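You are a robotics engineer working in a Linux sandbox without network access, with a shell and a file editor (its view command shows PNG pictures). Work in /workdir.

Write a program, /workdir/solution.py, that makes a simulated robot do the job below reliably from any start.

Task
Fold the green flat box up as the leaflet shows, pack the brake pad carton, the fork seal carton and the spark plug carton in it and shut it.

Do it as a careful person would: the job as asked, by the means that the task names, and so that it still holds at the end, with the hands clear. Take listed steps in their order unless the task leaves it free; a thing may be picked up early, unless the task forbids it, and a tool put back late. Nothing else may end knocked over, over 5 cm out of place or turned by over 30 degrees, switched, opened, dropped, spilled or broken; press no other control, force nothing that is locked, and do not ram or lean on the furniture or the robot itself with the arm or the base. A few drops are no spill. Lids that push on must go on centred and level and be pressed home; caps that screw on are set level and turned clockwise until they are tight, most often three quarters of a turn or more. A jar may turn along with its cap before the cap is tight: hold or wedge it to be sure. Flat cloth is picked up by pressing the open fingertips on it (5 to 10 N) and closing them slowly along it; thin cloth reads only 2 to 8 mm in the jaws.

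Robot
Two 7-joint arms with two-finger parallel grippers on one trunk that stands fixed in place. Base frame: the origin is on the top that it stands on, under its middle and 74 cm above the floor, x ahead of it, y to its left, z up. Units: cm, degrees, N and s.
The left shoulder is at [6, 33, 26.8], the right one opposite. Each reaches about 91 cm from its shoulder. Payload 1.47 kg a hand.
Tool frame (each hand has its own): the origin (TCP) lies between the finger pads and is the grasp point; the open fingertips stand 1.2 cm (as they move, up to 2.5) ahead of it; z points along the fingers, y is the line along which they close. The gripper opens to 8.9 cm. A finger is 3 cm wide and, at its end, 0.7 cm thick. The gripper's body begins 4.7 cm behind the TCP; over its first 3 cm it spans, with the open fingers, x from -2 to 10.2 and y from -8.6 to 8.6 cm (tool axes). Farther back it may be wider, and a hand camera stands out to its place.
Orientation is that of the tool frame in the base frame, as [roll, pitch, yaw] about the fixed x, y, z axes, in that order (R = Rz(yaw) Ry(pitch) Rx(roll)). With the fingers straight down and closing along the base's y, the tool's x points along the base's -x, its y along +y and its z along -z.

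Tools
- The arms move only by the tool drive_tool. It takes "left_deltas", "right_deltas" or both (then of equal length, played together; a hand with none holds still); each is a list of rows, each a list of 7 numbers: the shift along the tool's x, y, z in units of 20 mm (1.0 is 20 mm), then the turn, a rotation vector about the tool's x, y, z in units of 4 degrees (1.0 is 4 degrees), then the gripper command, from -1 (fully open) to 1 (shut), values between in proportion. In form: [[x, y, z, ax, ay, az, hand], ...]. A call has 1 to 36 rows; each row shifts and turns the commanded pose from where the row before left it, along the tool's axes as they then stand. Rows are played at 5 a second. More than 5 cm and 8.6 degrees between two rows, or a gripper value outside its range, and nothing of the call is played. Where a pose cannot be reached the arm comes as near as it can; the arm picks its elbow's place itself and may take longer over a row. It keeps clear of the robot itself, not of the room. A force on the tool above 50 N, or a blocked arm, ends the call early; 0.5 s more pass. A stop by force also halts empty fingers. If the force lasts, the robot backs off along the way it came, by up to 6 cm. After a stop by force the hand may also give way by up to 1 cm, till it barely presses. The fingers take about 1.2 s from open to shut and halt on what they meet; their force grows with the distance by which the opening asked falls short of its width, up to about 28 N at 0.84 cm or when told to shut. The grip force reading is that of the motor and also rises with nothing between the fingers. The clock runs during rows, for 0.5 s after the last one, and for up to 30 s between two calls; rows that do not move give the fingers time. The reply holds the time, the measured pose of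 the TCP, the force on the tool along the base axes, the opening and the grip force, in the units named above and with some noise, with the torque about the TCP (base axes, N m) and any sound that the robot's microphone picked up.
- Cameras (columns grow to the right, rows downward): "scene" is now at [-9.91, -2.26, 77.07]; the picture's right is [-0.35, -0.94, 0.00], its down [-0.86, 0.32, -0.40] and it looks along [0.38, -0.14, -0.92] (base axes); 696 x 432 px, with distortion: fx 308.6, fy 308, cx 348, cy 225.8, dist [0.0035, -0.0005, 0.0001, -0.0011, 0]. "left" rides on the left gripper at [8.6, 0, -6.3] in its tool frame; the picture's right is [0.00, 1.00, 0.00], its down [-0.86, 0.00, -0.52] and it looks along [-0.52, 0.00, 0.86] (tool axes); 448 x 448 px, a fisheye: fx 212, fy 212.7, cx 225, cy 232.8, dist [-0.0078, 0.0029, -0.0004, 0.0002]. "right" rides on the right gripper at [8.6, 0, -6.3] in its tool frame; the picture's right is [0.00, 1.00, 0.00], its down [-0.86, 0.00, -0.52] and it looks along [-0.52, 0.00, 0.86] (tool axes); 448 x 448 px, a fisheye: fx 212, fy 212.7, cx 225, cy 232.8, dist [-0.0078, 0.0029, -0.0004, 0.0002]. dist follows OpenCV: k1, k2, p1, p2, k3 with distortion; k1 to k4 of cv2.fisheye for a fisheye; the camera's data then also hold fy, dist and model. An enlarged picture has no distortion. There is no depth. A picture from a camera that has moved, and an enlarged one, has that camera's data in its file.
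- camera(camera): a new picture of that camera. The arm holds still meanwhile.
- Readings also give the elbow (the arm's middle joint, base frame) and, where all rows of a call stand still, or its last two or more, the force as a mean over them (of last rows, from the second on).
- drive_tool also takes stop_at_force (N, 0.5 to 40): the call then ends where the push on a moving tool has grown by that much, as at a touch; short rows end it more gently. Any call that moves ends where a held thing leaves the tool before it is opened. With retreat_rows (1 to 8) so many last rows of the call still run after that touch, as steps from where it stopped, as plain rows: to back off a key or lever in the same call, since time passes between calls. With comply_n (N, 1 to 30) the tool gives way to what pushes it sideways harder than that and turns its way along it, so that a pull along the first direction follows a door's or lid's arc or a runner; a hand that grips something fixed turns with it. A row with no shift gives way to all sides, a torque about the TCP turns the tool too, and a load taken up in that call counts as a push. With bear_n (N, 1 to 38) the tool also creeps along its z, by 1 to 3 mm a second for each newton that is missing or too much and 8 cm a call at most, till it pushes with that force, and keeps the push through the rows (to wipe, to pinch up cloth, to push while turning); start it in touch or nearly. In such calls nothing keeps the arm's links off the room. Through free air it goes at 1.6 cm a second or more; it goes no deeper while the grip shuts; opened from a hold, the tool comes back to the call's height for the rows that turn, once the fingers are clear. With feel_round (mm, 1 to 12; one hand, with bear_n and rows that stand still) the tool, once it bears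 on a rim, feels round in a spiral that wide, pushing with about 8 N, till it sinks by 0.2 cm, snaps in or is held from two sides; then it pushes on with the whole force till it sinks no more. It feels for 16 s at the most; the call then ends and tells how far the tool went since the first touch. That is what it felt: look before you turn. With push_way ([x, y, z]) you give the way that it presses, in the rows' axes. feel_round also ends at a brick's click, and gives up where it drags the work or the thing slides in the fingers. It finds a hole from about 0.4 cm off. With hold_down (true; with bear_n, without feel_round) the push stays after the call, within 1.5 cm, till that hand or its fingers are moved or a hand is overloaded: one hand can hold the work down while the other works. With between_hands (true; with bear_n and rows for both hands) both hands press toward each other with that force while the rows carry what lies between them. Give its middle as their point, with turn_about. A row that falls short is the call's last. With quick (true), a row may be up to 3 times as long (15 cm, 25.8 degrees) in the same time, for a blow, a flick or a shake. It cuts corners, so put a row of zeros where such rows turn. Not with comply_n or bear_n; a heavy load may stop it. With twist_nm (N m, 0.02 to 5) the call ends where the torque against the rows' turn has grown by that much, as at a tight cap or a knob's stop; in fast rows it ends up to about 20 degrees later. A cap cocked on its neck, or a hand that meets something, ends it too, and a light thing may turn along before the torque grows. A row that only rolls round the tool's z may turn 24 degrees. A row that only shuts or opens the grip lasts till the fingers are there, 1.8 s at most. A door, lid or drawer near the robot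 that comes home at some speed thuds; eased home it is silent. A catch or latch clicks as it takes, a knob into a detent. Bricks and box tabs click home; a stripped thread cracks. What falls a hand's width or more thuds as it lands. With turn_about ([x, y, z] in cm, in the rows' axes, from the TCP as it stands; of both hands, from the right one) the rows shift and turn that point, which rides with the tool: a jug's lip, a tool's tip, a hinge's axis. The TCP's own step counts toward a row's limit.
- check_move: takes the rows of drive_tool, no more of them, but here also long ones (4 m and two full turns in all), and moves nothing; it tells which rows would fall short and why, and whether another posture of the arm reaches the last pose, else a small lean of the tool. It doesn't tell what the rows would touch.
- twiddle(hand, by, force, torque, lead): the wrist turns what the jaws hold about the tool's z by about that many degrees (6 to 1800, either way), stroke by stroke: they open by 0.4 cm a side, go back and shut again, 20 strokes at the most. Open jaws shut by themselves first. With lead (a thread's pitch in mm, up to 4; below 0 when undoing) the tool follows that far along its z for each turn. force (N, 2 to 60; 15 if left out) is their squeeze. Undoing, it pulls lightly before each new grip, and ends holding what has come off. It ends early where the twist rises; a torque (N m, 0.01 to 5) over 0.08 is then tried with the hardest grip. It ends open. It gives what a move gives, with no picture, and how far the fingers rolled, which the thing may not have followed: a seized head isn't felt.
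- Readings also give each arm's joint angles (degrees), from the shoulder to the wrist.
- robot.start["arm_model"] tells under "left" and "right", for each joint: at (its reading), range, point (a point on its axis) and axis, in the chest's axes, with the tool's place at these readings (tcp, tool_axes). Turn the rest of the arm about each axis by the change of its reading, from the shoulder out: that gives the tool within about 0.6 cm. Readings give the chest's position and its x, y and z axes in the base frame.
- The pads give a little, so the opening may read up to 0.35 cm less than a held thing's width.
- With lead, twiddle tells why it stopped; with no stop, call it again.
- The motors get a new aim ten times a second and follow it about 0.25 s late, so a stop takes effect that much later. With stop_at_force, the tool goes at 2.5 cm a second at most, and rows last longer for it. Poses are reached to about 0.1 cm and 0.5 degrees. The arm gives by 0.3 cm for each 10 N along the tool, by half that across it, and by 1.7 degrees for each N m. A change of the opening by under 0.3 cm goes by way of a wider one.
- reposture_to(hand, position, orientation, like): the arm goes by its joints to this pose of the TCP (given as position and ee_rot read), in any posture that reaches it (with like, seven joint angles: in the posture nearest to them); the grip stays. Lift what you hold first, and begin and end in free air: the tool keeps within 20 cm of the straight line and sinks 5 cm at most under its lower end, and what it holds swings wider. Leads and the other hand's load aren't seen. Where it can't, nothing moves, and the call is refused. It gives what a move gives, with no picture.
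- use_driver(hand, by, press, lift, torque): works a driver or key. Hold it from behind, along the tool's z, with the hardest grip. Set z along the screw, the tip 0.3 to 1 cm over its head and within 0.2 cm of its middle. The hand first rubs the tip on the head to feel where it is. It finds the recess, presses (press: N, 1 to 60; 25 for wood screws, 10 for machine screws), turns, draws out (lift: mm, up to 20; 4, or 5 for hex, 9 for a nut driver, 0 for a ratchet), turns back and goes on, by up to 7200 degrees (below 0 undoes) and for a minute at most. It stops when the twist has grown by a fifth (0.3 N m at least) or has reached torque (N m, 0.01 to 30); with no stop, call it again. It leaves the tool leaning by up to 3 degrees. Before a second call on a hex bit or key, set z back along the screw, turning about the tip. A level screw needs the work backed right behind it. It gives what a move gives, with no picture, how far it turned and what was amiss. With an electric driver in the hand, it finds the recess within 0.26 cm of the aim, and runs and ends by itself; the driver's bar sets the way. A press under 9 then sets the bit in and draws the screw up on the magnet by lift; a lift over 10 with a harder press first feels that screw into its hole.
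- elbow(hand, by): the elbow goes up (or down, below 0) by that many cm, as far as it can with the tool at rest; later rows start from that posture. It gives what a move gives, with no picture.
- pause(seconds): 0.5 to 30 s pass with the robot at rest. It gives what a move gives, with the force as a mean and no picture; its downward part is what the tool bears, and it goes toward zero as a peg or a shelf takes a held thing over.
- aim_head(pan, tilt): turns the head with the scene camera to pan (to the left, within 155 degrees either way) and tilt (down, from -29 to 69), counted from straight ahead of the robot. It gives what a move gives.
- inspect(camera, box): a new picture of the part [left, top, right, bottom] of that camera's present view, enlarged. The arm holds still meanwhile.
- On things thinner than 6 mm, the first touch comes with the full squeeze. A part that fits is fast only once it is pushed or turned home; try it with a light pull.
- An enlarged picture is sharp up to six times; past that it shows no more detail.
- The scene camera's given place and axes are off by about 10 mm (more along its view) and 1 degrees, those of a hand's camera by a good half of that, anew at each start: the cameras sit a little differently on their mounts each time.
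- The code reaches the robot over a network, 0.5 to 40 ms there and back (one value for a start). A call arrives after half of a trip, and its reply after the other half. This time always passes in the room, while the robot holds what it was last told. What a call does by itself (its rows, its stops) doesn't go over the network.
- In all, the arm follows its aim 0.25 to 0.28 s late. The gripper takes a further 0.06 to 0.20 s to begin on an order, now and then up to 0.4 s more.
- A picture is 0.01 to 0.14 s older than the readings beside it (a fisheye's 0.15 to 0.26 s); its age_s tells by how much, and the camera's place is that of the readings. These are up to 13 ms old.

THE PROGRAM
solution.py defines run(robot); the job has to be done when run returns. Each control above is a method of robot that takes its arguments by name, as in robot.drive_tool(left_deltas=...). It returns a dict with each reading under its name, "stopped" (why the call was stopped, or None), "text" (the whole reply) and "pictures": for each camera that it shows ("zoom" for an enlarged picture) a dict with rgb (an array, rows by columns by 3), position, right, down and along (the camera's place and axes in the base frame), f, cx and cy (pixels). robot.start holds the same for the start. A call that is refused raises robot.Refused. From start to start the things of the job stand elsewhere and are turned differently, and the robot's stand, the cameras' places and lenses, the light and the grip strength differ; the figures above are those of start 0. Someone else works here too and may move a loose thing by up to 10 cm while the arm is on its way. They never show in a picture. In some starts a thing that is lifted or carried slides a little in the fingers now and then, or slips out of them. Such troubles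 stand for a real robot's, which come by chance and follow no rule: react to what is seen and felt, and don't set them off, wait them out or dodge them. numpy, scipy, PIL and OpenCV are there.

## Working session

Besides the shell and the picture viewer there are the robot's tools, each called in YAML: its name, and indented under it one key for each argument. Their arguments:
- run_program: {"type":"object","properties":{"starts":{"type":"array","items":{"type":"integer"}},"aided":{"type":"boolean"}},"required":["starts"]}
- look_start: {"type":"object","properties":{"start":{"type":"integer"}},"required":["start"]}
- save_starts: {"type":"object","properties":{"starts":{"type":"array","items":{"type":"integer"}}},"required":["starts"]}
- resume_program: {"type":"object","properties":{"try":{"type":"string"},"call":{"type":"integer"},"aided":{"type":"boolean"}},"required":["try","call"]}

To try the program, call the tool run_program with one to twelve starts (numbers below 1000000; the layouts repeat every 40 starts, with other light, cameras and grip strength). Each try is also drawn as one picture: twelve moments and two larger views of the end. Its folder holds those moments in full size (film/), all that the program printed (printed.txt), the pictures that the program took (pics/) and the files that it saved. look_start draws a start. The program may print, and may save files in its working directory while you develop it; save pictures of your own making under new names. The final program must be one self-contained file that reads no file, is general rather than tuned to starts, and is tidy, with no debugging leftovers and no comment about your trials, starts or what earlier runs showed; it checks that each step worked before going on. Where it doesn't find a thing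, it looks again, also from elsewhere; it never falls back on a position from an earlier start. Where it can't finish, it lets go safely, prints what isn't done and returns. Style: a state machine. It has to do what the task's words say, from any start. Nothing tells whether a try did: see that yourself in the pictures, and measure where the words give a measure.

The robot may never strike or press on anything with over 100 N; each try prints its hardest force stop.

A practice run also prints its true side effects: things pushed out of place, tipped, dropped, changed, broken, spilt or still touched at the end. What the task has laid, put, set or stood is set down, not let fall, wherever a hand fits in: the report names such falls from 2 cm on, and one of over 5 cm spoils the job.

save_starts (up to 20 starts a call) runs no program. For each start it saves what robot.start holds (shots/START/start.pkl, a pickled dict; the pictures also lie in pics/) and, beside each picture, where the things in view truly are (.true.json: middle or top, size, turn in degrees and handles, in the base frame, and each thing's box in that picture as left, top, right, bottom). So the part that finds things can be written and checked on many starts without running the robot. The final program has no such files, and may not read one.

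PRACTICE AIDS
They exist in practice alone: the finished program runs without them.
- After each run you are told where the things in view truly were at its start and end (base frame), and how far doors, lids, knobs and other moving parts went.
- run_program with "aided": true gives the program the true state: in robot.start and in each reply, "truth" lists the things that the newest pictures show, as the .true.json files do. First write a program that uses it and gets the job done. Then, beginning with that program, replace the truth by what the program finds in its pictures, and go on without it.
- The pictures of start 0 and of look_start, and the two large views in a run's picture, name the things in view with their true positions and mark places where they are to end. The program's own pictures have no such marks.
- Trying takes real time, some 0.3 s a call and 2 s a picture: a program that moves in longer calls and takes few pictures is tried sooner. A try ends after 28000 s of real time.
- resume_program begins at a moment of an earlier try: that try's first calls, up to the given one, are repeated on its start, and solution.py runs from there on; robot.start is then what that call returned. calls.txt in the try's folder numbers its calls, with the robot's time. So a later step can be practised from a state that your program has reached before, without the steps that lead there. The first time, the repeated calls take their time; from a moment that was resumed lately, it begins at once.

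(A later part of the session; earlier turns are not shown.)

```bash
cd /workdir; cat src/c_body.py; cat dev/fake.py dev/devjob.py dev/mk.sh dev/rooms.py; cat /tmp/x6.py
```

```text
# ---------------------------------------------------------------- moving the robot

CLEAR = 9.      # fingertips travel this high, above the walls of the box


class Body:
    """The robot, with the poses that its hands were last told and the room that it moves in."""

    def __init__(self, robot):
        self.robot, self.reading, self.room, self.clicks = robot, dict(robot.start), None, 0
        self.level = 5.5        # how high the box stands
        self.shyness = 2.       # the arms pass each other with this much more room than other things
        self.arms = {hand: Arm(robot.start, hand) for hand in HANDS}
        self.aim = {hand: self.pose(hand) for hand in HANDS}
        self.width = {hand: self.opening(hand) if self.opening(hand) > 0.7 else 0. for hand in HANDS}

    def call(self, tool, **arguments):
        reply = getattr(self.robot, tool)(**arguments)
        self.reading.update(reply)
        self.clicks += str(reply.get('heard')).count('click')
        return reply

    def pose(self, hand):
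        return (np.array(self.reading[hand + '_position'], float),
                Rotation.from_euler('xyz', self.reading[hand + '_ee_rot'], degrees=True).as_matrix())

    def force(self, hand):
        return np.array(self.reading[hand + '_force'], float)

    def opening(self, hand):
        return self.reading[hand + '_gripper_width']

    def joints(self, hand):
        return np.array(self.reading[hand + '_joint angles'], float)

    def course(self, hand, poses, step):
        """Poses (position, rotation, opening) cut into rows' lengths; None leaves a part as it is."""
        course = [(*self.aim[hand], self.width[hand])]
        for pose in poses:
            position, rotation, width = course[-1]
            goal, facing, opening = (old if new is None else new for old, new in zip(course[-1], pose))
            twist = Rotation.from_matrix(rotation.T @ facing).as_rotvec(degrees=True)
            count = int(np.ceil(max(norm(goal - position) / step, norm(twist) / 6, abs(opening - width) / 1.5, 0.5)))
            jumps = max(1, int(abs(opening - width) / 0.32))    # the gripper cannot make smaller changes directly
            course += [(position + share * (goal - position),
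                        rotation @ Rotation.from_rotvec(share * twist, degrees=True).as_matrix(),
                        width + np.ceil(share * jumps) / jumps * (opening - width)) for share in np.arange(1, count + 1) / count]
        return course[1:]

    def rows(self, hand, course):
        """The rows of drive_tool for a course."""
        rows = []
        for goal, facing, width in course:
            position, rotation = self.aim[hand]
            twist = Rotation.from_matrix(rotation.T @ facing).as_rotvec(degrees=True)
            rows.append(np.r_[(goal - position) @ rotation / 2, twist / 4, np.clip(1 - 2 * width / OPEN, -1, 1)].tolist())
            self.aim[hand], self.width[hand] = (goal, facing), width
        return rows

    def move(self, hand, poses, step=3., carrying=False, **options):
        """Drive a hand through poses.

        Card that slides off a finger counts as a lost load with the robot, so unless the hand is
        carrying something, both hands take up their course again after such a stop."""
        course, other = self.course(hand, poses, step), OTHER[hand]
        while course:
            reply = self.call('drive_tool', **{hand + '_deltas': self.rows(hand, course[:36])}, **options)
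            if not reply['stopped']:
                course = course[36:]
                continue
            held = self.aim[other]
            self.aim = {each: self.pose(each) for each in HANDS}
            row = re.search(r'row (\d+).*held thing left', reply['stopped'])
            if carrying or options or not row:
                raise Trouble(reply['stopped'])
            self.move(other, [(*held, None)])
            course = self.course(hand, course[min(int(row[1]), len(course) - 1):], 4)

    def shift(self, hand, by, step=3., **options):
        self.move(hand, [(self.aim[hand][0] + by, None, None)], step, **options)

    def touch(self, hand, by, force, step=0.25):
        """Shift a hand slowly, but only until it meets something; tells if it did."""
        try:
            self.shift(hand, by, step, stop_at_force=force)
        except Trouble:
            return True
        return False

    def lag(self, hand):
        """What has to be added to a position for the hand to get there."""
        return self.aim[hand][0] - self.pose(hand)[0]

    def press(self, hand, pushes, limit=2.):
        """Advance in small steps until the hand pushes along each way with its force; tells if it does."""
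        ways, forces = (np.array(part, float) for part in zip(*pushes))
        start, stiffness = self.aim[hand][0], np.full(len(ways), 30.)
        now = -ways @ self.force(hand)
        for _ in range(10):
            if (np.abs(forces - now) < np.maximum(1.8, 0.15 * forces)).all():
                return True
            steps = np.clip((forces - now) / stiffness, -0.6, np.where(now > 3, 0.6, 0.3))
            if (ways @ (self.aim[hand][0] - start) > limit).any():
                return False
            self.shift(hand, steps @ ways, 0.35)
            before, now = now, -ways @ self.force(hand)
            learnt = (before > 3) & (np.abs(steps) > 0.1)
            stiffness[learnt] = np.clip((now - before)[learnt] / steps[learnt], 15, 120)
        return False

    def rise(self, hand, more=0., **options):
        """Lift a hand straight up until its fingertips are clear of the box, or higher by so much."""
        short = self.level + more + 6 - self.aim[hand][0][2]
        if short > 0.5:
            self.shift(hand, short * UP, **options)

    def balls(self, hand, postures):
        return self.arms[hand].balls(postures, self.width[hand])

    def refuges(self, hand):
        """Postures that are drawn back towards the arm's foot, in that part of the room where the arm is."""
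        arm, now = self.arms[hand], self.joints(hand)
        postures = np.array([[[way, back, 0, elbow, 0, wrist, now[6]]
                              for back, elbow, wrist in ((-25, 95, 110), (-35, 125, 90), (-50, 155, 75))]
                             for way in np.arange(-60, 136, 15) * arm.sense * np.sign(arm.foot[1])])
        parts = ndimage.label(self.room.clearance(self.balls(hand, postures)) > 3)[0]
        nearest = np.where(parts > 0, np.abs(postures[..., 0] - now[0]), np.inf).argmin()
        return postures[parts == parts.flat[nearest]]

    def aside(self, hand, others):
        """The refuges of an arm, first those that are near it and clear of these postures of the other arm."""
        refuges = self.refuges(hand)
        gap = gap_between(self.balls(hand, refuges)[:, None], self.balls(OTHER[hand], others)).min(1)
        return refuges[np.argsort(np.abs(refuges - self.joints(hand)).max(1) / 30 - np.minimum(gap, 12))]

    def free(self, hand, postures, other):
        """The room that an arm has in postures, with the other arm in its posture."""
        balls = self.balls(hand, postures)
        return np.min([self.room.clearance(balls, self.level), balls[:, :2, 2].min(1) - self.level - 1.5,
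                       gap_between(balls, self.balls(OTHER[hand], other)) - self.shyness], 0)

    def route(self, hand, start, goal, other):
        """Postures that lead to the goal past the room and the other arm, or None."""
        arm, ends = self.arms[hand], np.array([start, goal])
        if gap_between(self.balls(hand, goal), self.balls(OTHER[hand], other)) < 1.2:
            return None
        position, rotation = arm.frames(ends)[:2]
        vias = [arm.solve(position + share * (arm.foot - position) * [1, 1, 0] + UP * np.maximum(0, height - position[:, 2:]),
                          rotation, ends)[0] for share in (0, 0.15, 0.35) for height in (self.level + 8, 28, 42)]
        vias += [np.c_[np.repeat(self.refuges(hand)[:, :6], 2, 0), np.tile(ends[:, 6], len(self.refuges(hand)))]]
        vias = np.clip(np.concatenate(vias), arm.low + 3, arm.high - 3)
        nodes = np.r_[ends, vias[self.free(hand, vias, other) > 1.5]]
        need = np.minimum(self.free(hand, nodes, other) - 0.7, 1.5)
        spans = np.abs((nodes[:, None] - nodes) * [1, 1.5, 1, 1, 0.5, 0.5, 0.4])
        lengths, checked = spans.max(-1) + 0.2 * spans.sum(-1) + 20, set()
        for _ in range(400):
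            before, way = dijkstra(lengths, indices=0, return_predecessors=True)[1], [1]
            if before[1] < 0:
                break
            while way[0]:
                way.insert(0, before[way[0]])
            edges = set(zip(way, way[1:])) - checked
            if not edges:
                return list(nodes[way[1:]])
            for a, b in edges:
                checked |= {(a, b), (b, a)}
                free = self.free(hand, np.linspace(nodes[a], nodes[b], int(lengths[a, b] / 4)), other)
                tight = (np.maximum(3.5 - free, 0) ** 2).sum()
                lengths[a, b] = lengths[b, a] = (lengths[a, b] + tight) * (free.min() >= min(need[a], need[b]))
        return None

    def itineraries(self, goals):
        """Orders in which the arms might go to their goals: at once, or with one or both stepping aside first."""
        for order in itertools.permutations(goals.items()):
            yield order
        for both, rank, hand in itertools.product((False, True), (0, 2, 6), goals):
            other = OTHER[hand]
            way = np.linspace(self.joints(hand), goals[hand], 6)
            first = [(hand, self.aside(hand, self.joints(other)[None])[0])] * both
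            yield (first + [(other, self.aside(other, way)[rank])]
                   + [(each, goals[each]) for each in (hand, other) if each in goals])

    def swing(self, hand, goal, halvings=2):
        """Go straight to a posture by the joints, in halves where the robot refuses the whole."""
        start = self.joints(hand)
        if np.abs(goal - start).max() < 1:
            return
        position, rotation = self.arms[hand].frames(goal)[:2]
        try:
            reply = self.call('reposture_to', hand=hand, position=position.tolist(), like=goal.tolist(),
                              orientation=Rotation.from_matrix(rotation).as_euler('xyz', degrees=True).tolist())
        except self.robot.Refused as refusal:
            if not halvings:
                self.shyness = min(self.shyness + 1.5, 6.5)
                raise Trouble(f'the {hand} arm may not move: {refusal}')
            self.swing(hand, (start + goal) / 2, halvings - 1)
            self.swing(hand, goal, halvings - 1)
            return
        self.aim[hand] = position, rotation
        if reply['stopped']:
            self.aim = {each: self.pose(each) for each in HANDS}
            raise Trouble(f"the {hand} arm was stopped on its way: {reply['stopped']}")

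    def travel(self, goals):
        """Bring one arm or both to postures."""
        for hand in HANDS:
            self.rise(hand)
        for stops in self.itineraries(goals):
            at, legs = {hand: self.joints(hand) for hand in HANDS}, []
            for hand, goal in stops:
                route = self.route(hand, at[hand], goal, at[OTHER[hand]])
                if route is None:
                    break
                at[hand] = goal
                legs += [(hand, posture) for posture in route]
            else:
                for hand, posture in legs:
                    self.swing(hand, posture)
                return
        raise Trouble('the arms find no free way')

    def enter(self, hand, postures):
        """Bring an arm to the first of some postures, and the other one out of the way of them all."""
        other, goals = OTHER[hand], {hand: postures[0]}
        if gap_between(self.balls(hand, postures), self.balls(other, self.joints(other))).min() < 6:
            goals[other] = self.aside(other, postures)[0]
        self.travel(goals)
"""Kinematic dry run of the whole state machine: python dev/fake.py START..."""
import sys,time,os,pickle; sys.path.insert(0,'/workdir/dev')
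import truth
exec(''.join(open(f'/workdir/src/{n}.py').read() for n in('a_head','b_arm','c_body','d_vision','e_steps','f_plan','g_job'))+open('/workdir/dev/rooms.py').read())
np.set_printoptions(precision=0,suppress=True,linewidth=200)
def short(n): return ''.join(w[0] for w in n.split()).upper()
class Fake:
    class Refused(Exception): pass
    def __init__(s,i):
        s.start=truth.start(i); s.arms={h:Arm(s.start,h) for h in HANDS}; s.q={h:np.array(s.start[h+'_joint angles'],float) for h in HANDS}
        s.aim={h:s.arms[h].frames(s.q[h])[:2] for h in HANDS}; s.w={h:8.9 for h in HANDS}; s.t=0; s.worst=[]; s.tag=''; s.grasp=None; s.n=0
    def reply(s):
        r={'heard':'click click','stopped':None,'clock':s.t}; s.n+=1
        for h in HANDS:
            p,R=s.arms[h].frames(s.q[h])[:2]
            r.update({h+'_position':p,h+'_ee_rot':Rotation.from_matrix(R).as_euler('xyz',degrees=True),h+'_force':[0,0,20],h+'_gripper_width':max(s.w[h],s.grasp or 0),h+'_joint angles':s.q[h]})
        return r
    def check(s,h,miss=0):
        b=s.arms[h].balls(s.q[h]); g=gap_between(b,s.arms[OTHER[h]].balls(s.q[OTHER[h]])); c=s.room.clearance(b)
        lim=np.minimum(s.q[h]-s.arms[h].low,s.arms[h].high-s.q[h]).min()
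        if g<-1.5 or c<-0.5 or miss>0.3 or lim<0: s.worst.append((s.tag,h,round(float(g),1),round(float(c),1),round(float(miss),1),round(float(lim))))
    def reposture_to(s,hand,position,orientation,like):
        like=np.array(like); d=np.abs(like-s.q[hand]).max(); s.t+=1+d/45
        for q in np.linspace(s.q[hand],like,6)[1:]: s.q[hand]=q; s.check(hand)
        s.aim[hand]=s.arms[hand].frames(like)[:2]; return s.reply()
    def drive_tool(s,left_deltas=None,right_deltas=None,**k):
        for h,rows in (('left',left_deltas),('right',right_deltas)):
            for j,r in enumerate(rows or []):
                p,R=s.aim[h]; assert norm(np.array(r[:3]))*2<=5 and norm(np.array(r[3:6]))*4<=8.6
                s.aim[h]=p+R@np.array(r[:3])*2,R@Rotation.from_rotvec(np.array(r[3:6])*4,degrees=True).as_matrix(); s.w[h]=(1-r[6])*4.45
                if j%3==2 or j==len(rows)-1: s.q[h],miss=s.arms[h].solve(*s.aim[h],s.q[h]); s.check(h,miss)
                s.t+=0.2
        s.t+=0.5; return s.reply()
    def camera(s,camera): return s.reply()
    def pause(s,seconds): s.t+=seconds; return s.reply()
class Dry(Job):
    patience=3
    def survey(s):
        i=s.i; T=truth.things(i); at=lambda n:vec(*T[n]['centre'][:2],T[n]['yaw'])
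        s.body.room=s.body.robot.room=dev_room(i,s.body,T)
        s.card.place=at('green flat box'); s.body.press=lambda *a,**k:True
        for c in s.cartons: c.place=at(c.name)
        s.eyes.views=lambda c:[0]*len(c); s.eyes.panorama=s.eyes.overview=lambda:[]; s.eyes.fit_card=lambda *a,**k:1; s.eyes.find_card=lambda *a,**k:True; s.card.gauge=lambda *a:True
        f=f'/tmp/chart{i}.pkl'; t=time.time()
        if os.path.exists(f):
            d=pickle.load(open(f,'rb')); ch=Chart.__new__(Chart); ch.__dict__=d; ch.body=s.body; ch.costs={x:d['costs'][x.name] for x in STEPS}
        else:
            ch=Chart(s.body,s.place[2]); pickle.dump({**ch.__dict__,'body':None,'costs':{x.name:c for x,c in ch.costs.items()}},open(f,'wb'))
        s.chart=ch; s.out=f'start {i} {s.place} chart {time.time()-t:.0f}s:'; return s.plan
    def plan(s):
        n=super().plan(); assert s.rounds<50,s.out
        s.body.robot.tag=n.__name__+' '+short(s.step.name)
        if n==s.fold: s.out+=' '+short(s.step.name)+f'({s.choose(s.step).room:.0f})'
        elif n==s.slide: s.out+=f' ->{s.agenda[0][1][-1]}'
        elif n==s.plan: s.out+=' shun'
        return n
    def recover(s): s.out+=' !!'; return super().recover()
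    def transfer(s,c,k):
        s.body.robot.grasp=c.size[1]
        try: super().transfer(c,k)
        finally: s.body.robot.grasp=None
        s.out+=f' {c.name[0]}:{k.hand[0]}'+('' if k.level else f'{c.place[:2]}')
    def hover(s,*a):
        r=super().hover(*a); s.out+='+' if r else '-'; return r
    def bear_on(s,*a): s.out+='.'; super().bear_on(*a)
    def spot(s,*a): return True
    def tip(s): return super().tip()*[1,1,0.5]
    def log(s,*t): pass
    def watch(s,t): pass
def find_carton(views,c,centre,*a): return centre,1
def bite(self,job):
    job.approach([self.pose(job.stance.variant, self.length + 1.2, z, 0) for z in (0.7,)]); job.body.robot.t+=12; return False
Fold.bite=bite; Fold.resisted=lambda *a:True
if __name__=='__main__':
  for i in map(int,sys.argv[1:]):
    t=time.time(); r=Fake(i); j=Dry(r); j.i=i
    try: j.run()
    except AssertionError as e: print('LOOP')
    w={}
    for x in r.worst: w[x[:2]]=min(w.get(x[:2],x),x,key=lambda y:min(y[2],y[3],-y[4],y[5]))
    print(j.out,f'| done {len(j.done)} robot {r.t:.0f}s calls {r.n} cpu {time.time()-t:.0f}s',list(w.values()),flush=True)
import pickle,time
T0=time.time()
np.set_printoptions(precision=1, suppress=True, linewidth=220)
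import builtins
def print(*a): builtins.print(re.sub(r'\.(?=[ \]])| +(?= )|(?<=\[) ','',' '.join(map(str,a))),file=open('log.txt','a'))
def short(n): return ''.join(w[0] for w in n.split()).upper()
_fc=find_carton
def find_carton(views,c,centre,reach,level):
    p,q=_fc(views,c,centre,reach,level); t=JOB.T.get(c.name); print(f'   carton {c.colour} r{reach} q{q:.2f}',p,t and ('err',(p-JOB.at(c.name))[:2],t['centre'][2],t['tilt'])); return p,q
class Dev(Job):
    last={}; n=0; MAXCALLS=1500; MAXTIME=2900
    def __init__(s,robot):
        global JOB; JOB=s
        super().__init__(robot); s.T={}; s.note(robot.start); call=s.body.call; s.shots=0
        def c(tool,**k):
            r=call(tool,**k); s.note(r); s.n+=1
            if s.n>s.MAXCALLS or time.time()-T0>s.MAXTIME: print('LIMIT',s.n,time.time()-T0); raise SystemExit('too many calls')
            if r.get('stopped'): print('   STOP',r['stopped'][11:85])
            for l in r['text'].split('\n'):
                if 'out of reach' in l or not l.startswith(('left','right','clock','chest','head','taken','stopped','stops')): print('   TEXT',l[:140])
            if r.get('pictures'):
                pickle.dump(dict(pictures=r['pictures'],truth=dict(s.T),now=r.get('truth'),reading={k:v for k,v in s.body.reading.items() if k not in('pictures','truth')},done=[x.name for x in s.done],place=s.place,angles=dict(s.card.angles),mounts=s.eyes.mounts,model={k:v for k,v in robot.start.items() if k not in('pictures','truth')}),open(f'shot{s.shots:03d}.pkl','wb')); s.shots+=1
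            return r
        s.body.call=c; fit=s.eyes.fit_card; gauge=s.card.gauge
        def f(views,place,angles,rough):
            q=fit(views,place,angles,rough); b=s.T.get('green flat box')
            print(f'   fit#{s.shots} n{len(views)} q{q:.2f}',s.place if rough or not b else '',b and f"err{from_base(s.place,vec(*b['centre']))[:2]} {wrap(s.place[2]-b['yaw']):.1f}" or ''); return q
        def g(views,shapes):
            ok=gauge(views,shapes); print('   gauge',ok,' '.join(f"{short(n)} {s.card.angles[n]:.0f}/{s.T.get('green flat box '+n,{}).get('now',0):.0f}" for n in shapes[0])); return ok
        s.eyes.fit_card=f; s.card.gauge=g
    def note(s,r):
        for t in r.get('truth') or []: s.T[t['name']]=t
    def at(s,n): t=s.T[n]; return vec(*t['centre'][:2],t['yaw'])
    def survey(s):
        n=super().survey(); r=s.body.room; print('room',r.yaw,r.low,r.high,r.leaflet,f'real {time.time()-T0:.0f}s')
        pickle.dump(dict(room=(r.yaw,r.low,r.high,r.leaflet),place=s.place,cartons=[c.place for c in s.cartons],start={k:v for k,v in s.body.robot.start.items() if k not in('pictures','truth')}),open('survey.pkl','wb')); return n
    def plan(s):
        n=super().plan()
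        print(f"t{s.body.reading['clock']:.0f} r{time.time()-T0:.0f} #{s.n} ==",n.__name__,s.step and s.step.name,s.place,s.agenda[0][1][-1] if n==s.slide else ''); return n
    def watch(s,tag):
        if tag=='pinched':
            c=to_base(s.place,vec(0,6,0)); s.body.call('aim_head',pan=float(azimuth(c)),tilt=float(min(68,np.degrees(np.arctan2(72,norm(c))))))
        elif tag in('tucked','left'): s.body.call('camera',camera='scene')
        s.log(tag)
    def angles(s):
        b=s.T.get('green flat box')
        return f"d{from_base(s.place,vec(*b['centre']))[:2].round(1)} t{b['tilt']} "+' '.join(f"{short(n[15:])}={t['now']:.0f}" for n,t in sorted(s.T.items()) if 'now' in t and abs(t['now']-s.last.get(n,0))>1.5 and not s.last.update({n:t['now']})) if b else ''
    def log(s,tag,other=None):
        h=s.stance.worker; R=turn(UP,-s.place[2])
        if other:
            p,Q=s.body.pose(other); tag+=str(from_base(s.place,p+Q[:,2]*2.45-Q[:,0]*1.5).round(1))
        print(f"  {tag:8s} t{s.body.reading['clock']:.0f} {h[0]} tip{s.tip().round(1)} F{(R@s.body.force(h)).round(0)} H{(R@s.body.force(OTHER[h])).round(0)} w{s.body.opening(h):.1f} | ".replace(' w0.0','')+s.angles().replace(' t0 ',' '))
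def run(robot):
    import traceback
    try: Dev(robot).run()
    except Exception: print(traceback.format_exc()); raise
#!/bin/bash
# mk.sh NAME: development build; mk.sh final: the file alone, without the logging lines
cd /workdir; S="src/a_head.py src/b_arm.py src/c_body.py src/d_vision.py src/e_steps.py src/f_plan.py src/g_job.py"
if [ "$1" = final ]; then
  python - $S <<'P'
import sys,re
t='\n\n\n'.join(open(f).read().strip() for f in sys.argv[1:])+'\n'
open('solution.py','w').write(re.sub(r'(?m)^ *(job|self)\.(log|watch)\(.*\n','',t))
P
else cat $S dev/devjob.py dev/$1.py > solution.py; fi
python -m py_compile solution.py
def dev_room(i,body,T):
    feet=[a.foot for a in body.arms.values()]; b=T['green flat box']['centre']; l=T.get('box leaflet'); l=l and vec(*l['centre'][:2],l['yaw'])
    if i in (0,11,23,25): return Room(-45.5,vec(-95,-27.5),vec(62.5,51.5),l,feet)
    if i in (7,9): return Room(90.,vec(-100,-52),vec(57.5,28.5),vec(-15.5,33.5 if i==7 else 30.5,90),feet)
    if i in (15,16,19,24,27,31,36): return Room(90.,vec(-115,-47),vec(42.5,33),vec(-20.5,15,90),feet)
    if i==12: return Room(45.,vec(-55,-36.5),vec(102.5,42.5),l,feet)
    u=(b[0]-b[1])*.707
    if l is None: l=spun(vec(u-7,40.5,0),-45.)-45*UP
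    return Room(-45.,vec(-55,-26.5),vec(u+21,52.5),l,feet)
import sys; sys.path.insert(0,'/workdir/dev')
exec(open('/workdir/dev/fake.py').read().split("if __name__")[0])
for i in map(int,sys.argv[1:]):
    r=Fake(i); b=Body(r); T=truth.things(i); b.room=dev_room(i,b,T); p=vec(*T['green flat box']['centre'][:2],T['green flat box']['yaw']); t=time.time()
    g=p+np.stack(np.meshgrid(np.arange(-24,25,3.),np.arange(-24,25,3.),[0.]),-1).reshape(-1,3); k0=len(g)//2; out=''
    for step in STAGES[0][1]:
        f=step_footing(b.room,step,FLAT,g); ok=np.flatnonzero((f>0.5)|(np.arange(len(g))==k0)); R=np.full(len(g),-9.)
        R[ok]=[s.room for s in stances(b,step,g[ok],(0.,25.,-25.))]
        m=np.minimum(R,f); o=np.argsort(-np.minimum(m,3)+norm(g-p)/30)[:3]
        out+=f' | {short(step.name)} here f{f[k0]:.1f} s{R[k0]:.1f} '+' '.join(f'{(g[k]-p)[:2]} f{f[k]:.1f} s{R[k]:.1f}' for k in o)
    print(i,p,out,f'{time.time()-t:.0f}s',flush=True)
```

```bash
cd /workdir; cat src/e_steps.py
```

```text
# ---------------------------------------------------------------- the steps of the leaflet

STIFFNESS = 14.     # of an arm across its tool, in N/cm
NOTCH = 0.7     # a step on the back of each finger lies this far behind its tip


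def mirrored(half, z):
    """Points round an outline, of which the right half is given."""
    return along([(x, y, z) for x, y in half + [(-x, y) for x, y in half[::-1]] + half[:1]])


LID_OUTLINE = [(13.2, 18.3), (13.2, 26.2), (8.5, 28.2), (7.5, 32.2)]
FLAT = mirrored([(9.3, -18.4), (14.4, -13), (14.4, 13)] + LID_OUTLINE, 1)
SIDES_UP = mirrored([(9.3, -18.4), (11, -13.7), (11, 13)] + LID_OUTLINE, 1)
FRONT_UP = mirrored([(10, -8.5), (10, 13)] + LID_OUTLINE, 1)
WINGS_UP = mirrored([(10, -8.5), (10, 28.5)], 1)
RIM = mirrored([(SIDE_X, -7.5), (SIDE_X, EAR_Y)], WALL)


def fingers_at(tip, rotation, width=0.):
    """The pose that puts the middle between the fingertips at a point."""
    return tip - rotation[..., 2] * finger_length(width), rotation, width


class Step:
    """One hand presses the card on the table at `hold`, leaning towards `away`; the other works."""
    name, hold, away, weight, brace, grounded = '', None, 0., 18., 0., ()
    variants = (90, -90)
    result = {}     # the fold angles that the step should leave

    def shapes(self):
        """Fold angles that the step may leave, done or not."""
        return [{name: angle} for name in self.result for angle in np.arange(-35., 125, 6)]

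    def needs_hold(self, angles):
        return True

    def keys(self, variant):
        """The poses, in the box frame, that the working hand has to reach; the first is clear of the box."""
        raise NotImplementedError

    def pairs(self, variant):
        """Further poses of the working hand, each with the pose that the holding hand has then."""
        return []

    def holding(self, places, foot):
        """Attitudes for the holding hand: leaning away from the work, or towards its own arm."""
        away = places[:, 2] + self.away
        inward = wrap(azimuth(foot - to_base(places, self.hold)) - away)
        return [attitude(away + np.clip(inward, -swing, swing), lean, camera) for swing, lean, camera in
                ((45, 28, 180), (90, 45, 180), (0, 22, 90), (0, 22, -90), (75, 28, 90), (75, 28, -90))]

    def perform(self, job):
        raise NotImplementedError


class Fold(Step):
    """Fold a panel that lies flat: prise its edge off the table, then push it over its crease."""
    lean, bulk, grip, brace = 18., TIP, 11., 5.
    prising = 0, 8, 16, 25, 34, 43      # far enough for the crease to take a set

    def __init__(self, name, crease, out, length, angle, hold):
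        self.name, self.crease, self.out, self.length, self.angle = name, vec(*crease, 0), out, length, angle
        self.hold, self.away, self.result = vec(*hold, CARD), out + 180, {name: 0.6 * (angle - 10)}
        self.grounded = [self.crease + heading(out) * (length + 1.5)]

    def pose(self, variant, x, z, lean, width=0.):
        """Fingers with their innermost tip edge x out from the crease and z above the table."""
        out = heading(self.out)
        tip = self.crease + x * out + z * UP + (self.bulk + width / 2) * (out * cos(lean) - UP * sin(lean))
        return fingers_at(tip, attitude(self.out, lean, variant), width)

    def corner(self, job):
        """Where (x, z) the innermost tip edge of the working hand is."""
        tip = job.tip() - self.crease
        lean = np.degrees(np.arccos(-job.body.pose(job.stance.worker)[1][2, 2].clip(-1, 1)))
        return vec(tip @ heading(self.out) - self.bulk * cos(lean), tip[2] + self.bulk * sin(lean))

    @staticmethod
    def arc(angle, radius):
        """Where a point of the panel's outer face is (x, z) at a fold angle."""
        return vec(radius * cos(angle) + CARD / 2 * sin(angle), CARD / 2 * (1 - cos(angle)) + radius * sin(angle))

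    def edge(self, angle):
        """Where the panel's edge is (x, z) while it is prised up."""
        return self.arc(angle, self.length)

    def notched(self, edge):
        """Where the tip is (x, z) when the panel's edge sits firmly in the notch on the finger's back."""
        return np.maximum(edge * (1 - 0.4 / norm(edge)) - NOTCH * vec(sin(self.lean), cos(self.lean)), [-99, 0.45])

    def path(self):
        under = [self.notched(self.edge(angle)) for angle in (28, 40, 55)]
        return under + [self.arc(angle, self.length - 1) for angle in np.linspace(70, self.angle, 7)]

    def keys(self, variant):
        path = self.path()
        return [self.pose(variant, self.length + 1.2, CLEAR, 0), self.pose(variant, self.length + 1.2, 0, 0),
                self.pose(variant, self.length + 1.2, 0.5, self.lean),
                self.pose(variant, *max(path, key=lambda point: point[1]), self.lean),
                self.pose(variant, *path[-1], self.lean)]

    def bite(self, job):
        """Wedge a corner of the shut fingers against the panel's edge and lift it by friction; tells if it slipped."""
        body, hand = job.body, job.stance.worker
        inward = -heading(self.out + job.place[2])
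        position, rotation, _ = self.pose(job.stance.variant, self.length + 1.2, 0, 0)
        rotation = turn(heading(self.out + 90), -2) @ turn(heading(self.out), -2) @ turn(UP, 3) @ rotation
        job.approach([(position + 0.6 * UP, rotation, 0.)])
        job.work([(position - 0.1 * UP, rotation, 0.)], 0.15)
        body.press(hand, [(-UP, 3)])
        body.shift(hand, 1.2 * inward, 0.4)
        body.press(hand, [(-UP, 3), (inward, self.grip)], 1.8)
        job.log('edge')
        if -body.force(hand) @ inward < 5:      # the edge stands off the table already
            return False
        for last, angle in zip(self.prising, self.prising[1:]):
            x, z = self.edge(angle) - self.edge(last)
            more = np.clip((self.grip + body.force(hand) @ inward) / STIFFNESS, -0.2, 0.4)
            body.shift(hand, z * UP + (more + 0.1 - x) * inward, 0.3)
            if -body.force(hand) @ inward < 1.5:
                job.log(f'lost {angle}')
                return last < 25
        job.log('prised')
        return False

    def ease_off(self, job):
        """Let the panel sink back gently."""
        x, z = self.corner(job)
        job.work([self.pose(job.stance.variant, self.length + out, height, 0) for out, height in
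                  ((0, max(0.4, z / 2.5)), (1.2, 0.6))] if x > self.length - 1 else
                 [self.pose(job.stance.variant, self.length + 1.2, max(z, 0.6), 0)], 0.4)

    def resisted(self, job, angle):
        """Whether the panel pushes back on the fingers, as it does when they hold it at that angle."""
        job.body.call('pause', seconds=1)
        force = np.array(job.body.reading[job.stance.worker + '_mean force'])
        job.log(f'felt {angle} {force @ (heading(self.out + job.place[2]) * sin(angle) - UP * cos(angle)):.1f}')
        return force @ (heading(self.out + job.place[2]) * sin(angle) - UP * cos(angle)) > 1.5

    def prise(self, job):
        """Leave the panel's edge standing off the table; tells if that seemed to work."""
        slipped = self.bite(job)
        self.ease_off(job)
        return not slipped

    def sweep(self, job):
        """Get the fingers under the panel and take it along its path."""
        variant, path = job.stance.variant, self.path()
        job.approach([self.pose(variant, self.length + 1.2, 0.9, self.lean)])
        job.log('set')
        job.work([self.pose(variant, self.length + x, z, self.lean) for x, z in ((0.7, 0.3), (-0.4, 0.4))], 0.3)
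        job.work([self.pose(variant, *point, self.lean) for point in path[:3]], 0.7)
        job.work([self.pose(variant, *point, self.lean) for point in path[3:]])

    def lift(self, job):
        variant = job.stance.variant
        job.work([self.pose(variant, self.length + 1.2, CLEAR, 0)], 3)
        for again in range(4):
            if again:
                job.steady(self)
            if not self.prise(job):
                continue
            self.sweep(job)
            if self.resisted(job, self.angle):
                return
            job.work([self.pose(variant, *self.path()[-1] + [0.5, 2], self.lean), self.pose(variant, 2, CLEAR + 2, self.lean),
                      self.pose(variant, self.length + 2, CLEAR + 2, 0)], 3)
        raise Trouble(f'the {self.name} did not come off the table')

    def perform(self, job):
        variant = job.stance.variant
        self.lift(job)
        x, z = np.clip(self.path()[-1] - self.corner(job), -0.5, 0.5)
        job.body.shift(job.stance.worker, x * heading(self.out + job.place[2]) + z * UP, 0.3)
        job.body.call('pause', seconds=5)
        job.log('held')
        back = [self.arc(angle, self.length - 0.5) for angle in np.linspace(self.angle - 15, self.angle / 2 - 3, 5)]
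        job.work([self.pose(variant, *point, self.lean) for point in back + [vec(back[-1][0] + 1.4, CLEAR)]], 2)
        job.log('left')


class Ear(Step):
    """Sweep an ear of a raised side round its upright crease."""
    variants, angle, weight = (0, 90, 180, -90), 150, 10.

    def __init__(self, name, side, end):
        self.name, self.mirror, self.result = name, vec(side, end, 0), {name: 85.}
        self.hold, self.away = vec(-2 * side, -2 * end, CARD), azimuth(-self.mirror)

    def pose(self, variant, angle, z=1.5):
        """Shut fingers against the ear's outer face at a fold angle."""
        rotation = attitude(variant)
        outward, behind = vec(-sin(angle), cos(angle), 0) * self.mirror, vec(cos(angle), sin(angle), 0) * self.mirror
        bulk = np.abs(behind @ rotation[:, :2]) @ [1.5, 1.3] + CARD / 2
        return fingers_at(vec(SIDE_X + 0.3, EAR_Y, 0) * self.mirror + 3.3 * outward + bulk * behind + z * UP, rotation)

    def keys(self, variant):
        return [self.pose(variant, -52, CLEAR), self.pose(variant, -52), self.pose(variant, self.angle)]

    def perform(self, job):
        variant, start = job.stance.variant, min(-52, job.card.angles[self.name] - 32)
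        job.approach([self.pose(variant, start, z) for z in (CLEAR, 1.5)])
        job.work([self.pose(variant, angle) for angle in np.linspace(-30, self.angle, 12)], 1.8)
        job.body.call('pause', seconds=4)
        job.log('held')
        job.work([self.pose(variant, angle) for angle in np.linspace(self.angle - 20, 65, 4)]
                 + [self.pose(variant, 65, CLEAR)], 3)
        job.log('left')


class Front(Fold):
    """Raise the front wall, roll its inner half over the ears and pinch the tabs into their slots."""
    grip, prising = 10., (0, 6, 14, 23, 33, 43, 48)

    def __init__(self):
        super().__init__('front wall', (0, -WALL_Y), -90., 10.05, 160, (0, 3))
        self.result = dict.fromkeys(('front wall', 'wall top', 'inner wall'), 90.)

    def shapes(self):
        halves = (1, 1), (25, 1), (55, 15), (55, 45), (90, 90)
        return [dict(zip(self.result, (wall, *half))) for wall in np.arange(1., 100, 8) for half in halves]

    def edge(self, angle):
        return self.arc(min(angle, 4 + angle / 10), WALL) + self.arc(angle, self.length - WALL)

    def path(self):
        curling = [self.notched(self.edge(angle)) for angle in (20, 32, 44, 56)]
        raising = [self.notched(self.arc(angle, 8.9)) for angle in (45, 58)] + [self.arc(angle, 8) for angle in (72, 86, 100)]
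        return curling + raising + [vec(-2.7, 7.8), vec(-3.5, 7), vec(-3.5, 6)]

    def prise(self, job):
        """A second bite is needed before a finger fits well under the edge."""
        if not Fold.prise(self, job):
            return False
        job.log('first')
        return Fold.prise(self, job)

    def astride(self, variant, x, z, width, lean=38):
        """Open fingers with the tip of the outer pad at (x, z)."""
        return self.pose(variant, x - (width + TIP) * cos(lean), z + (width + TIP) * sin(lean), lean, width)

    def rolling(self, variant):
        """The outer finger keeps the front wall upright while the inner one turns the inner wall down."""
        return [self.astride(variant, -0.05, z, width, lean) for z, width, lean in
                ((4.1, 3.7, 38), (3.4, 3.7, 28), (3.3, 3.35, 18), (3.2, 3., 8), (2.9, 2.55, 0), (2, 2.55, 0), (1.1, 2.55, 0))]

    def keys(self, variant):
        return super().keys(variant) + [self.pose(variant, -4.3, 3, 2), self.astride(variant, 3.8, 2.2, 8.5),
                                        self.astride(variant, 0, 4.3, 8.5), self.rolling(variant)[-1]]

    def curl(self, job):
        """Give all three creases a set, so that the open fingers can span the wall."""
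        variant = job.stance.variant
        self.lift(job)
        for x, z, lean in ((-3.4, 5.2, 18), (-3.3, 4.4, 14), (-4.5, 3.7, 8), (-4.3, 3.0, 2), (-4.1, 2.4, 0)):
            job.work([self.pose(variant, x, z, lean)], 0.6)
            if job.body.force(job.stance.worker)[2] > 20:
                break
        job.log('shut')
        job.work([self.pose(variant, x, z, 14) for x, z in ((-3.8, 4.5), (-3, 7.5), (-1, 10), (1, 11.5))], 1.5)
        job.log('released')

    def roll(self, job):
        """Pinch the inner wall against the front wall and drag it down; tells if it got there."""
        body, hand, variant = job.body, job.stance.worker, job.stance.variant
        job.approach([self.astride(variant, 8, 9.5, 8.5), self.astride(variant, 3.8, 2.2, 8.5)], 2)
        job.work([self.astride(variant, -0.05, 4.3, 8.5)], 1)
        job.log('up')
        for pose in self.rolling(variant):
            job.work([pose], 1.5)
            job.log('roll')
            if body.opening(hand) > pose[2] + 1.2:
                return False
        job.work([self.astride(variant, 0.1, 1.1, 1.3, 0)])
        for width in (0.5, 0.):
            job.work([self.pose(variant, -0.35 - TIP - width / 2, 1.1, 0, width)])
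            body.call('pause', seconds=1)
            job.log('pinched')
            if body.opening(hand) < 1.1:
                break
        else:
            return False
        body.press(hand, [(-UP, 19)], 0.8)
        job.log('dragged')
        return True

    def press_top(self, job, x):
        """Press on the top of the wall, so far from its middle; tells if it was firm."""
        body, hand = job.body, job.stance.worker
        above = [self.pose(job.stance.variant, -0.55 - TIP, z, 0) for z in (CLEAR + 1, 5.8, 5.1)]
        above = [(position + [x, 0, 0], *rest) for position, *rest in above]
        job.approach(above[:2])
        job.work(above[2:], 0.2)
        firm = body.press(hand, [(-UP, 10)], 0.8) and body.press(hand, [(-UP, 30)])
        job.log(f'top {firm} {body.clicks}')
        body.rise(hand, 2)
        return firm

    def perform(self, job):
        body, hand = job.body, job.stance.worker
        if job.card.angles[self.name] < 75:
            body.clicks = 0
        if job.card.angles[self.name] < 42:
            self.curl(job)
        for _ in range(6):
            rolled = body.clicks >= 2 or self.roll(job)
            body.move(hand, [(None, None, min(OPEN, max(3., body.opening(hand) + 1.5)))])
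            body.rise(hand, 2)
            job.log(f'left {rolled} {body.clicks}')
            job.card.angles.update(zip(self.result, (90, 80, 100) if rolled else (52, 56, 45)))
            job.steady(self)
            if rolled or job.card.angles[self.name] > 80:
                for x in (0, 4, -4):
                    if not self.press_top(job, x) or body.clicks != 1:
                        break
            if body.clicks >= 2:
                return
        raise Trouble('the tabs of the front wall did not click')


class Pack(Step):
    """Lay the cartons on the box's floor."""
    name = 'cartons'

    def keys(self, variant):
        return [fingers_at(vec(x, 0, z), attitude(variant), 7) for x, z in ((0, CLEAR + 3), (-5, 1), (5, 1))]


class Lid(Fold):
    """Crease the back wall by a wing, push it up with the lid, and bring the lid down while the other hand tucks its flap in."""
    variants = (1, -1)      # the wing that is used
    lean, bulk, brace = 15., 1.5, 0.

    def __init__(self):
        super().__init__('lid', (0, WALL_Y), 90., FLAP_Y - WALL_Y + CARD / 2, 110, (2.7, -2.6))
        self.hold[2] += 2.2
        self.result = {'back wall': 90., 'lid': 88., 'lid flap': 80.}

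    def shapes(self):
        return [dict(zip(self.result, (wall, lid, 80 if lid > 70 else 62)))
                for wall in np.arange(1., 100, 8) for lid in np.arange(1., 100, 8) if lid < wall + 30]

    def needs_hold(self, angles):
        return angles['back wall'] < 10

    def pose(self, variant, x, z, lean, width=0.):
        return super().pose(0, x, z, lean, width)

    def holding(self, places, foot):
        return [attitude(places[:, 2] - 90, 20)]

    @staticmethod
    def by_wing(side, wall, lid, width, short=0.):
        """Fingers astride a wing, with the back wall and the lid at fold angles, drawn back by so much."""
        tip, rotation = vec(side * WING_X, 20.5, 1.5), attitude(90, 20)
        for y, angle in ((LID_Y, lid), (WALL_Y, wall)):
            hinge, fold = vec(0, y, CARD / 2), turn([1, 0, 0], angle)
            tip, rotation = hinge + fold @ (tip - hinge), fold @ rotation
        return fingers_at(tip - short * rotation[:, 2], rotation, width)

    @staticmethod
    def in_front(y, z, lean=0.):
        """The holding hand before the box, with the edge of its tips that is next to the lid at (y, z)."""
        return fingers_at(vec(0, y - 1.5 * cos(lean), z - 1.5 * sin(lean)), attitude(-90, lean))

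    def over(self, angle, radius):
        """Fingers on the lid, once the back wall stands; the lid is shut at 180 degrees."""
        x, z = vec(0, WALL) + self.arc(angle, radius)
        heel = 3 * max(0, sin(self.lean) - cos(self.lean) * sin(angle))     # on a level lid, the tips' other edge touches first
        return self.pose(0, x, z + heel, self.lean)

    def path(self):
        below = 2.8 * vec(sin(self.lean), cos(self.lean))
        return [self.edge(angle) - below for angle in np.linspace(12, 72, 7)] + [self.arc(84, 17.6)]

    def keys(self, variant):
        return [self.by_wing(variant, 0, 0, 3, CLEAR), self.by_wing(variant, 0, 0, 0), self.by_wing(variant, 60, -18, 0),
                self.pose(variant, self.length + 2.5, 1.5, self.lean)]

    def pairs(self, variant):
        return [(self.over(110, 12), self.in_front(-7.1, 5.5, 20)), (self.over(172, 8), self.in_front(-7, 5.3, 8)),
                (self.over(180, 11), self.in_front(-11, 6.4, 8))]

    def crease_wall(self, job):
        """Lift the lid by a wing until the back wall's crease has a set."""
        side = job.stance.variant
        job.approach([self.by_wing(side, 0, 0, 3.2, short) for short in (CLEAR, 3.5)])
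        job.work([self.by_wing(side, 0, 0, width) for width in (3.2, 0)], 1.5)
        job.watch('pinched')
        job.work([self.by_wing(side, wall, lid, 0) for wall, lid in ((15, 0), (30, -3), (45, -10), (60, -18))])
        job.body.call('pause', seconds=2)
        job.log('wall')
        job.work([self.by_wing(side, wall, lid, 0) for wall, lid in ((48, -8), (36, -2))])
        job.work([self.by_wing(side, 36, -2, 3.2, short) for short in (0, CLEAR)], 2)
        job.log('let go')

    def stand_on_wall(self, job, poses):
        """Bring the holding hand down on the top of the front wall."""
        body, holder = job.body, OTHER[job.stance.worker]
        lag = body.lag(holder)
        body.move(holder, [(position + lag, *rest) for position, *rest in (placed(job.place, pose) for pose in poses)], 0.6)
        body.shift(holder, -0.6 * UP, 0.15)
        body.press(holder, [(-UP, 14)], 1.)
        job.log('on wall', holder)

    def step_back(self, job, poses):
        holder = OTHER[job.stance.worker]
        job.body.shift(holder, 0.8 * UP)
        job.body.move(holder, [placed(job.place, pose) for pose in poses])

    def bring_over(self, job):
        """Push the lid up from behind and down until its flap is within the front wall."""
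        body, hand = job.body, job.stance.worker
        body.shift(OTHER[hand], 4 * UP)
        self.step_back(job, [self.in_front(-7.1, 7.5, 20)])
        self.stand_on_wall(job, [self.in_front(-7.1, 5.85, 20)])
        job.work([self.pose(0, self.length + 2.5, z, self.lean) for z in (19, 1.5)], 3)
        job.work([self.pose(0, *point, self.lean) for point in self.path()], 1.5)
        job.log('raised')
        job.work([self.over(angle, radius) for angle, radius in ((96, 12.8), (110, 12), (122, 9.5), (135, 7))], 1.2)
        job.log('135')
        self.step_back(job, [self.in_front(-10.4, 6.6, 20), self.in_front(-10.4, 6.4)])
        job.work([self.over(angle, radius) for angle, radius in ((147, 5.2), (157, 4.2))], 0.6)
        job.watch('157')
        self.stand_on_wall(job, [self.in_front(-9, 6.3), self.in_front(-6.85, 5.65, 8)])
        job.watch('tucked')
        for angle, radius in ((159, 6), (162, 7), (165, 7.5), (168, 8), (171, 8), (173, 8)):
            job.work([self.over(angle, radius)], 0.5)
            job.log(f'{angle}')
            if body.force(hand)[2] > 16:
                break
        job.watch('entered')
        self.step_back(job, [self.in_front(-11, 6.4, 8)])
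        job.log('alone')

    def perform(self, job):
        body, hand, angles = job.body, job.stance.worker, job.card.angles
        if job.held:
            self.crease_wall(job)
        if min(angles['back wall'], angles['lid']) < 70:
            self.bring_over(job)
        else:
            self.step_back(job, [self.in_front(-11, 13, 8)])
            job.approach([self.over(140, 11), self.over(160, 10)])
        for radius in (9.5, 11):
            job.work([self.over(177, radius)], 0.5)
        body.press(hand, [(-UP, 12)], 1.2)
        body.call('pause', seconds=3)
        job.log('pressed')
        pressed = job.tip()[2]
        body.shift(hand, UP, 0.3)
        body.shift(hand, 3 * UP, 0.6)
        job.let_go()
        body.call('pause', seconds=3)
        job.watch('left')
        if pressed > WALL + 0.9:
            raise Trouble('the lid did not go down')


STAGES = [  # the card's outline before each stage, and the stage's steps, whose order is free
    (FLAT, [Fold('left side', (-SIDE_X, 0), 180., WALL, 152, (2, 0)), Fold('right side', (SIDE_X, 0), 0., WALL, 152, (-2, 0))]),
    (SIDES_UP, [Ear('left front ear', -1, -1), Ear('right front ear', 1, -1),
                Ear('left back ear', -1, 1), Ear('right back ear', 1, 1)]),
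    (SIDES_UP, [Front()]),
    (FRONT_UP, [Fold('left lid wing', (-WING_X, 22.2), 180., 4., 163, (2, 21)),
                Fold('right lid wing', (WING_X, 22.2), 0., 4., 163, (-2, 21)),
                Fold('lid flap', (0, FLAP_Y), 90., 3.96, 106, (0, 18))]),
    (WINGS_UP, [Pack()]),
    (WINGS_UP, [Lid()])]
STEPS = [step for _, steps in STAGES for step in steps]

def outline_before(step):
    return next(outline for outline, steps in STAGES if step in steps)
```

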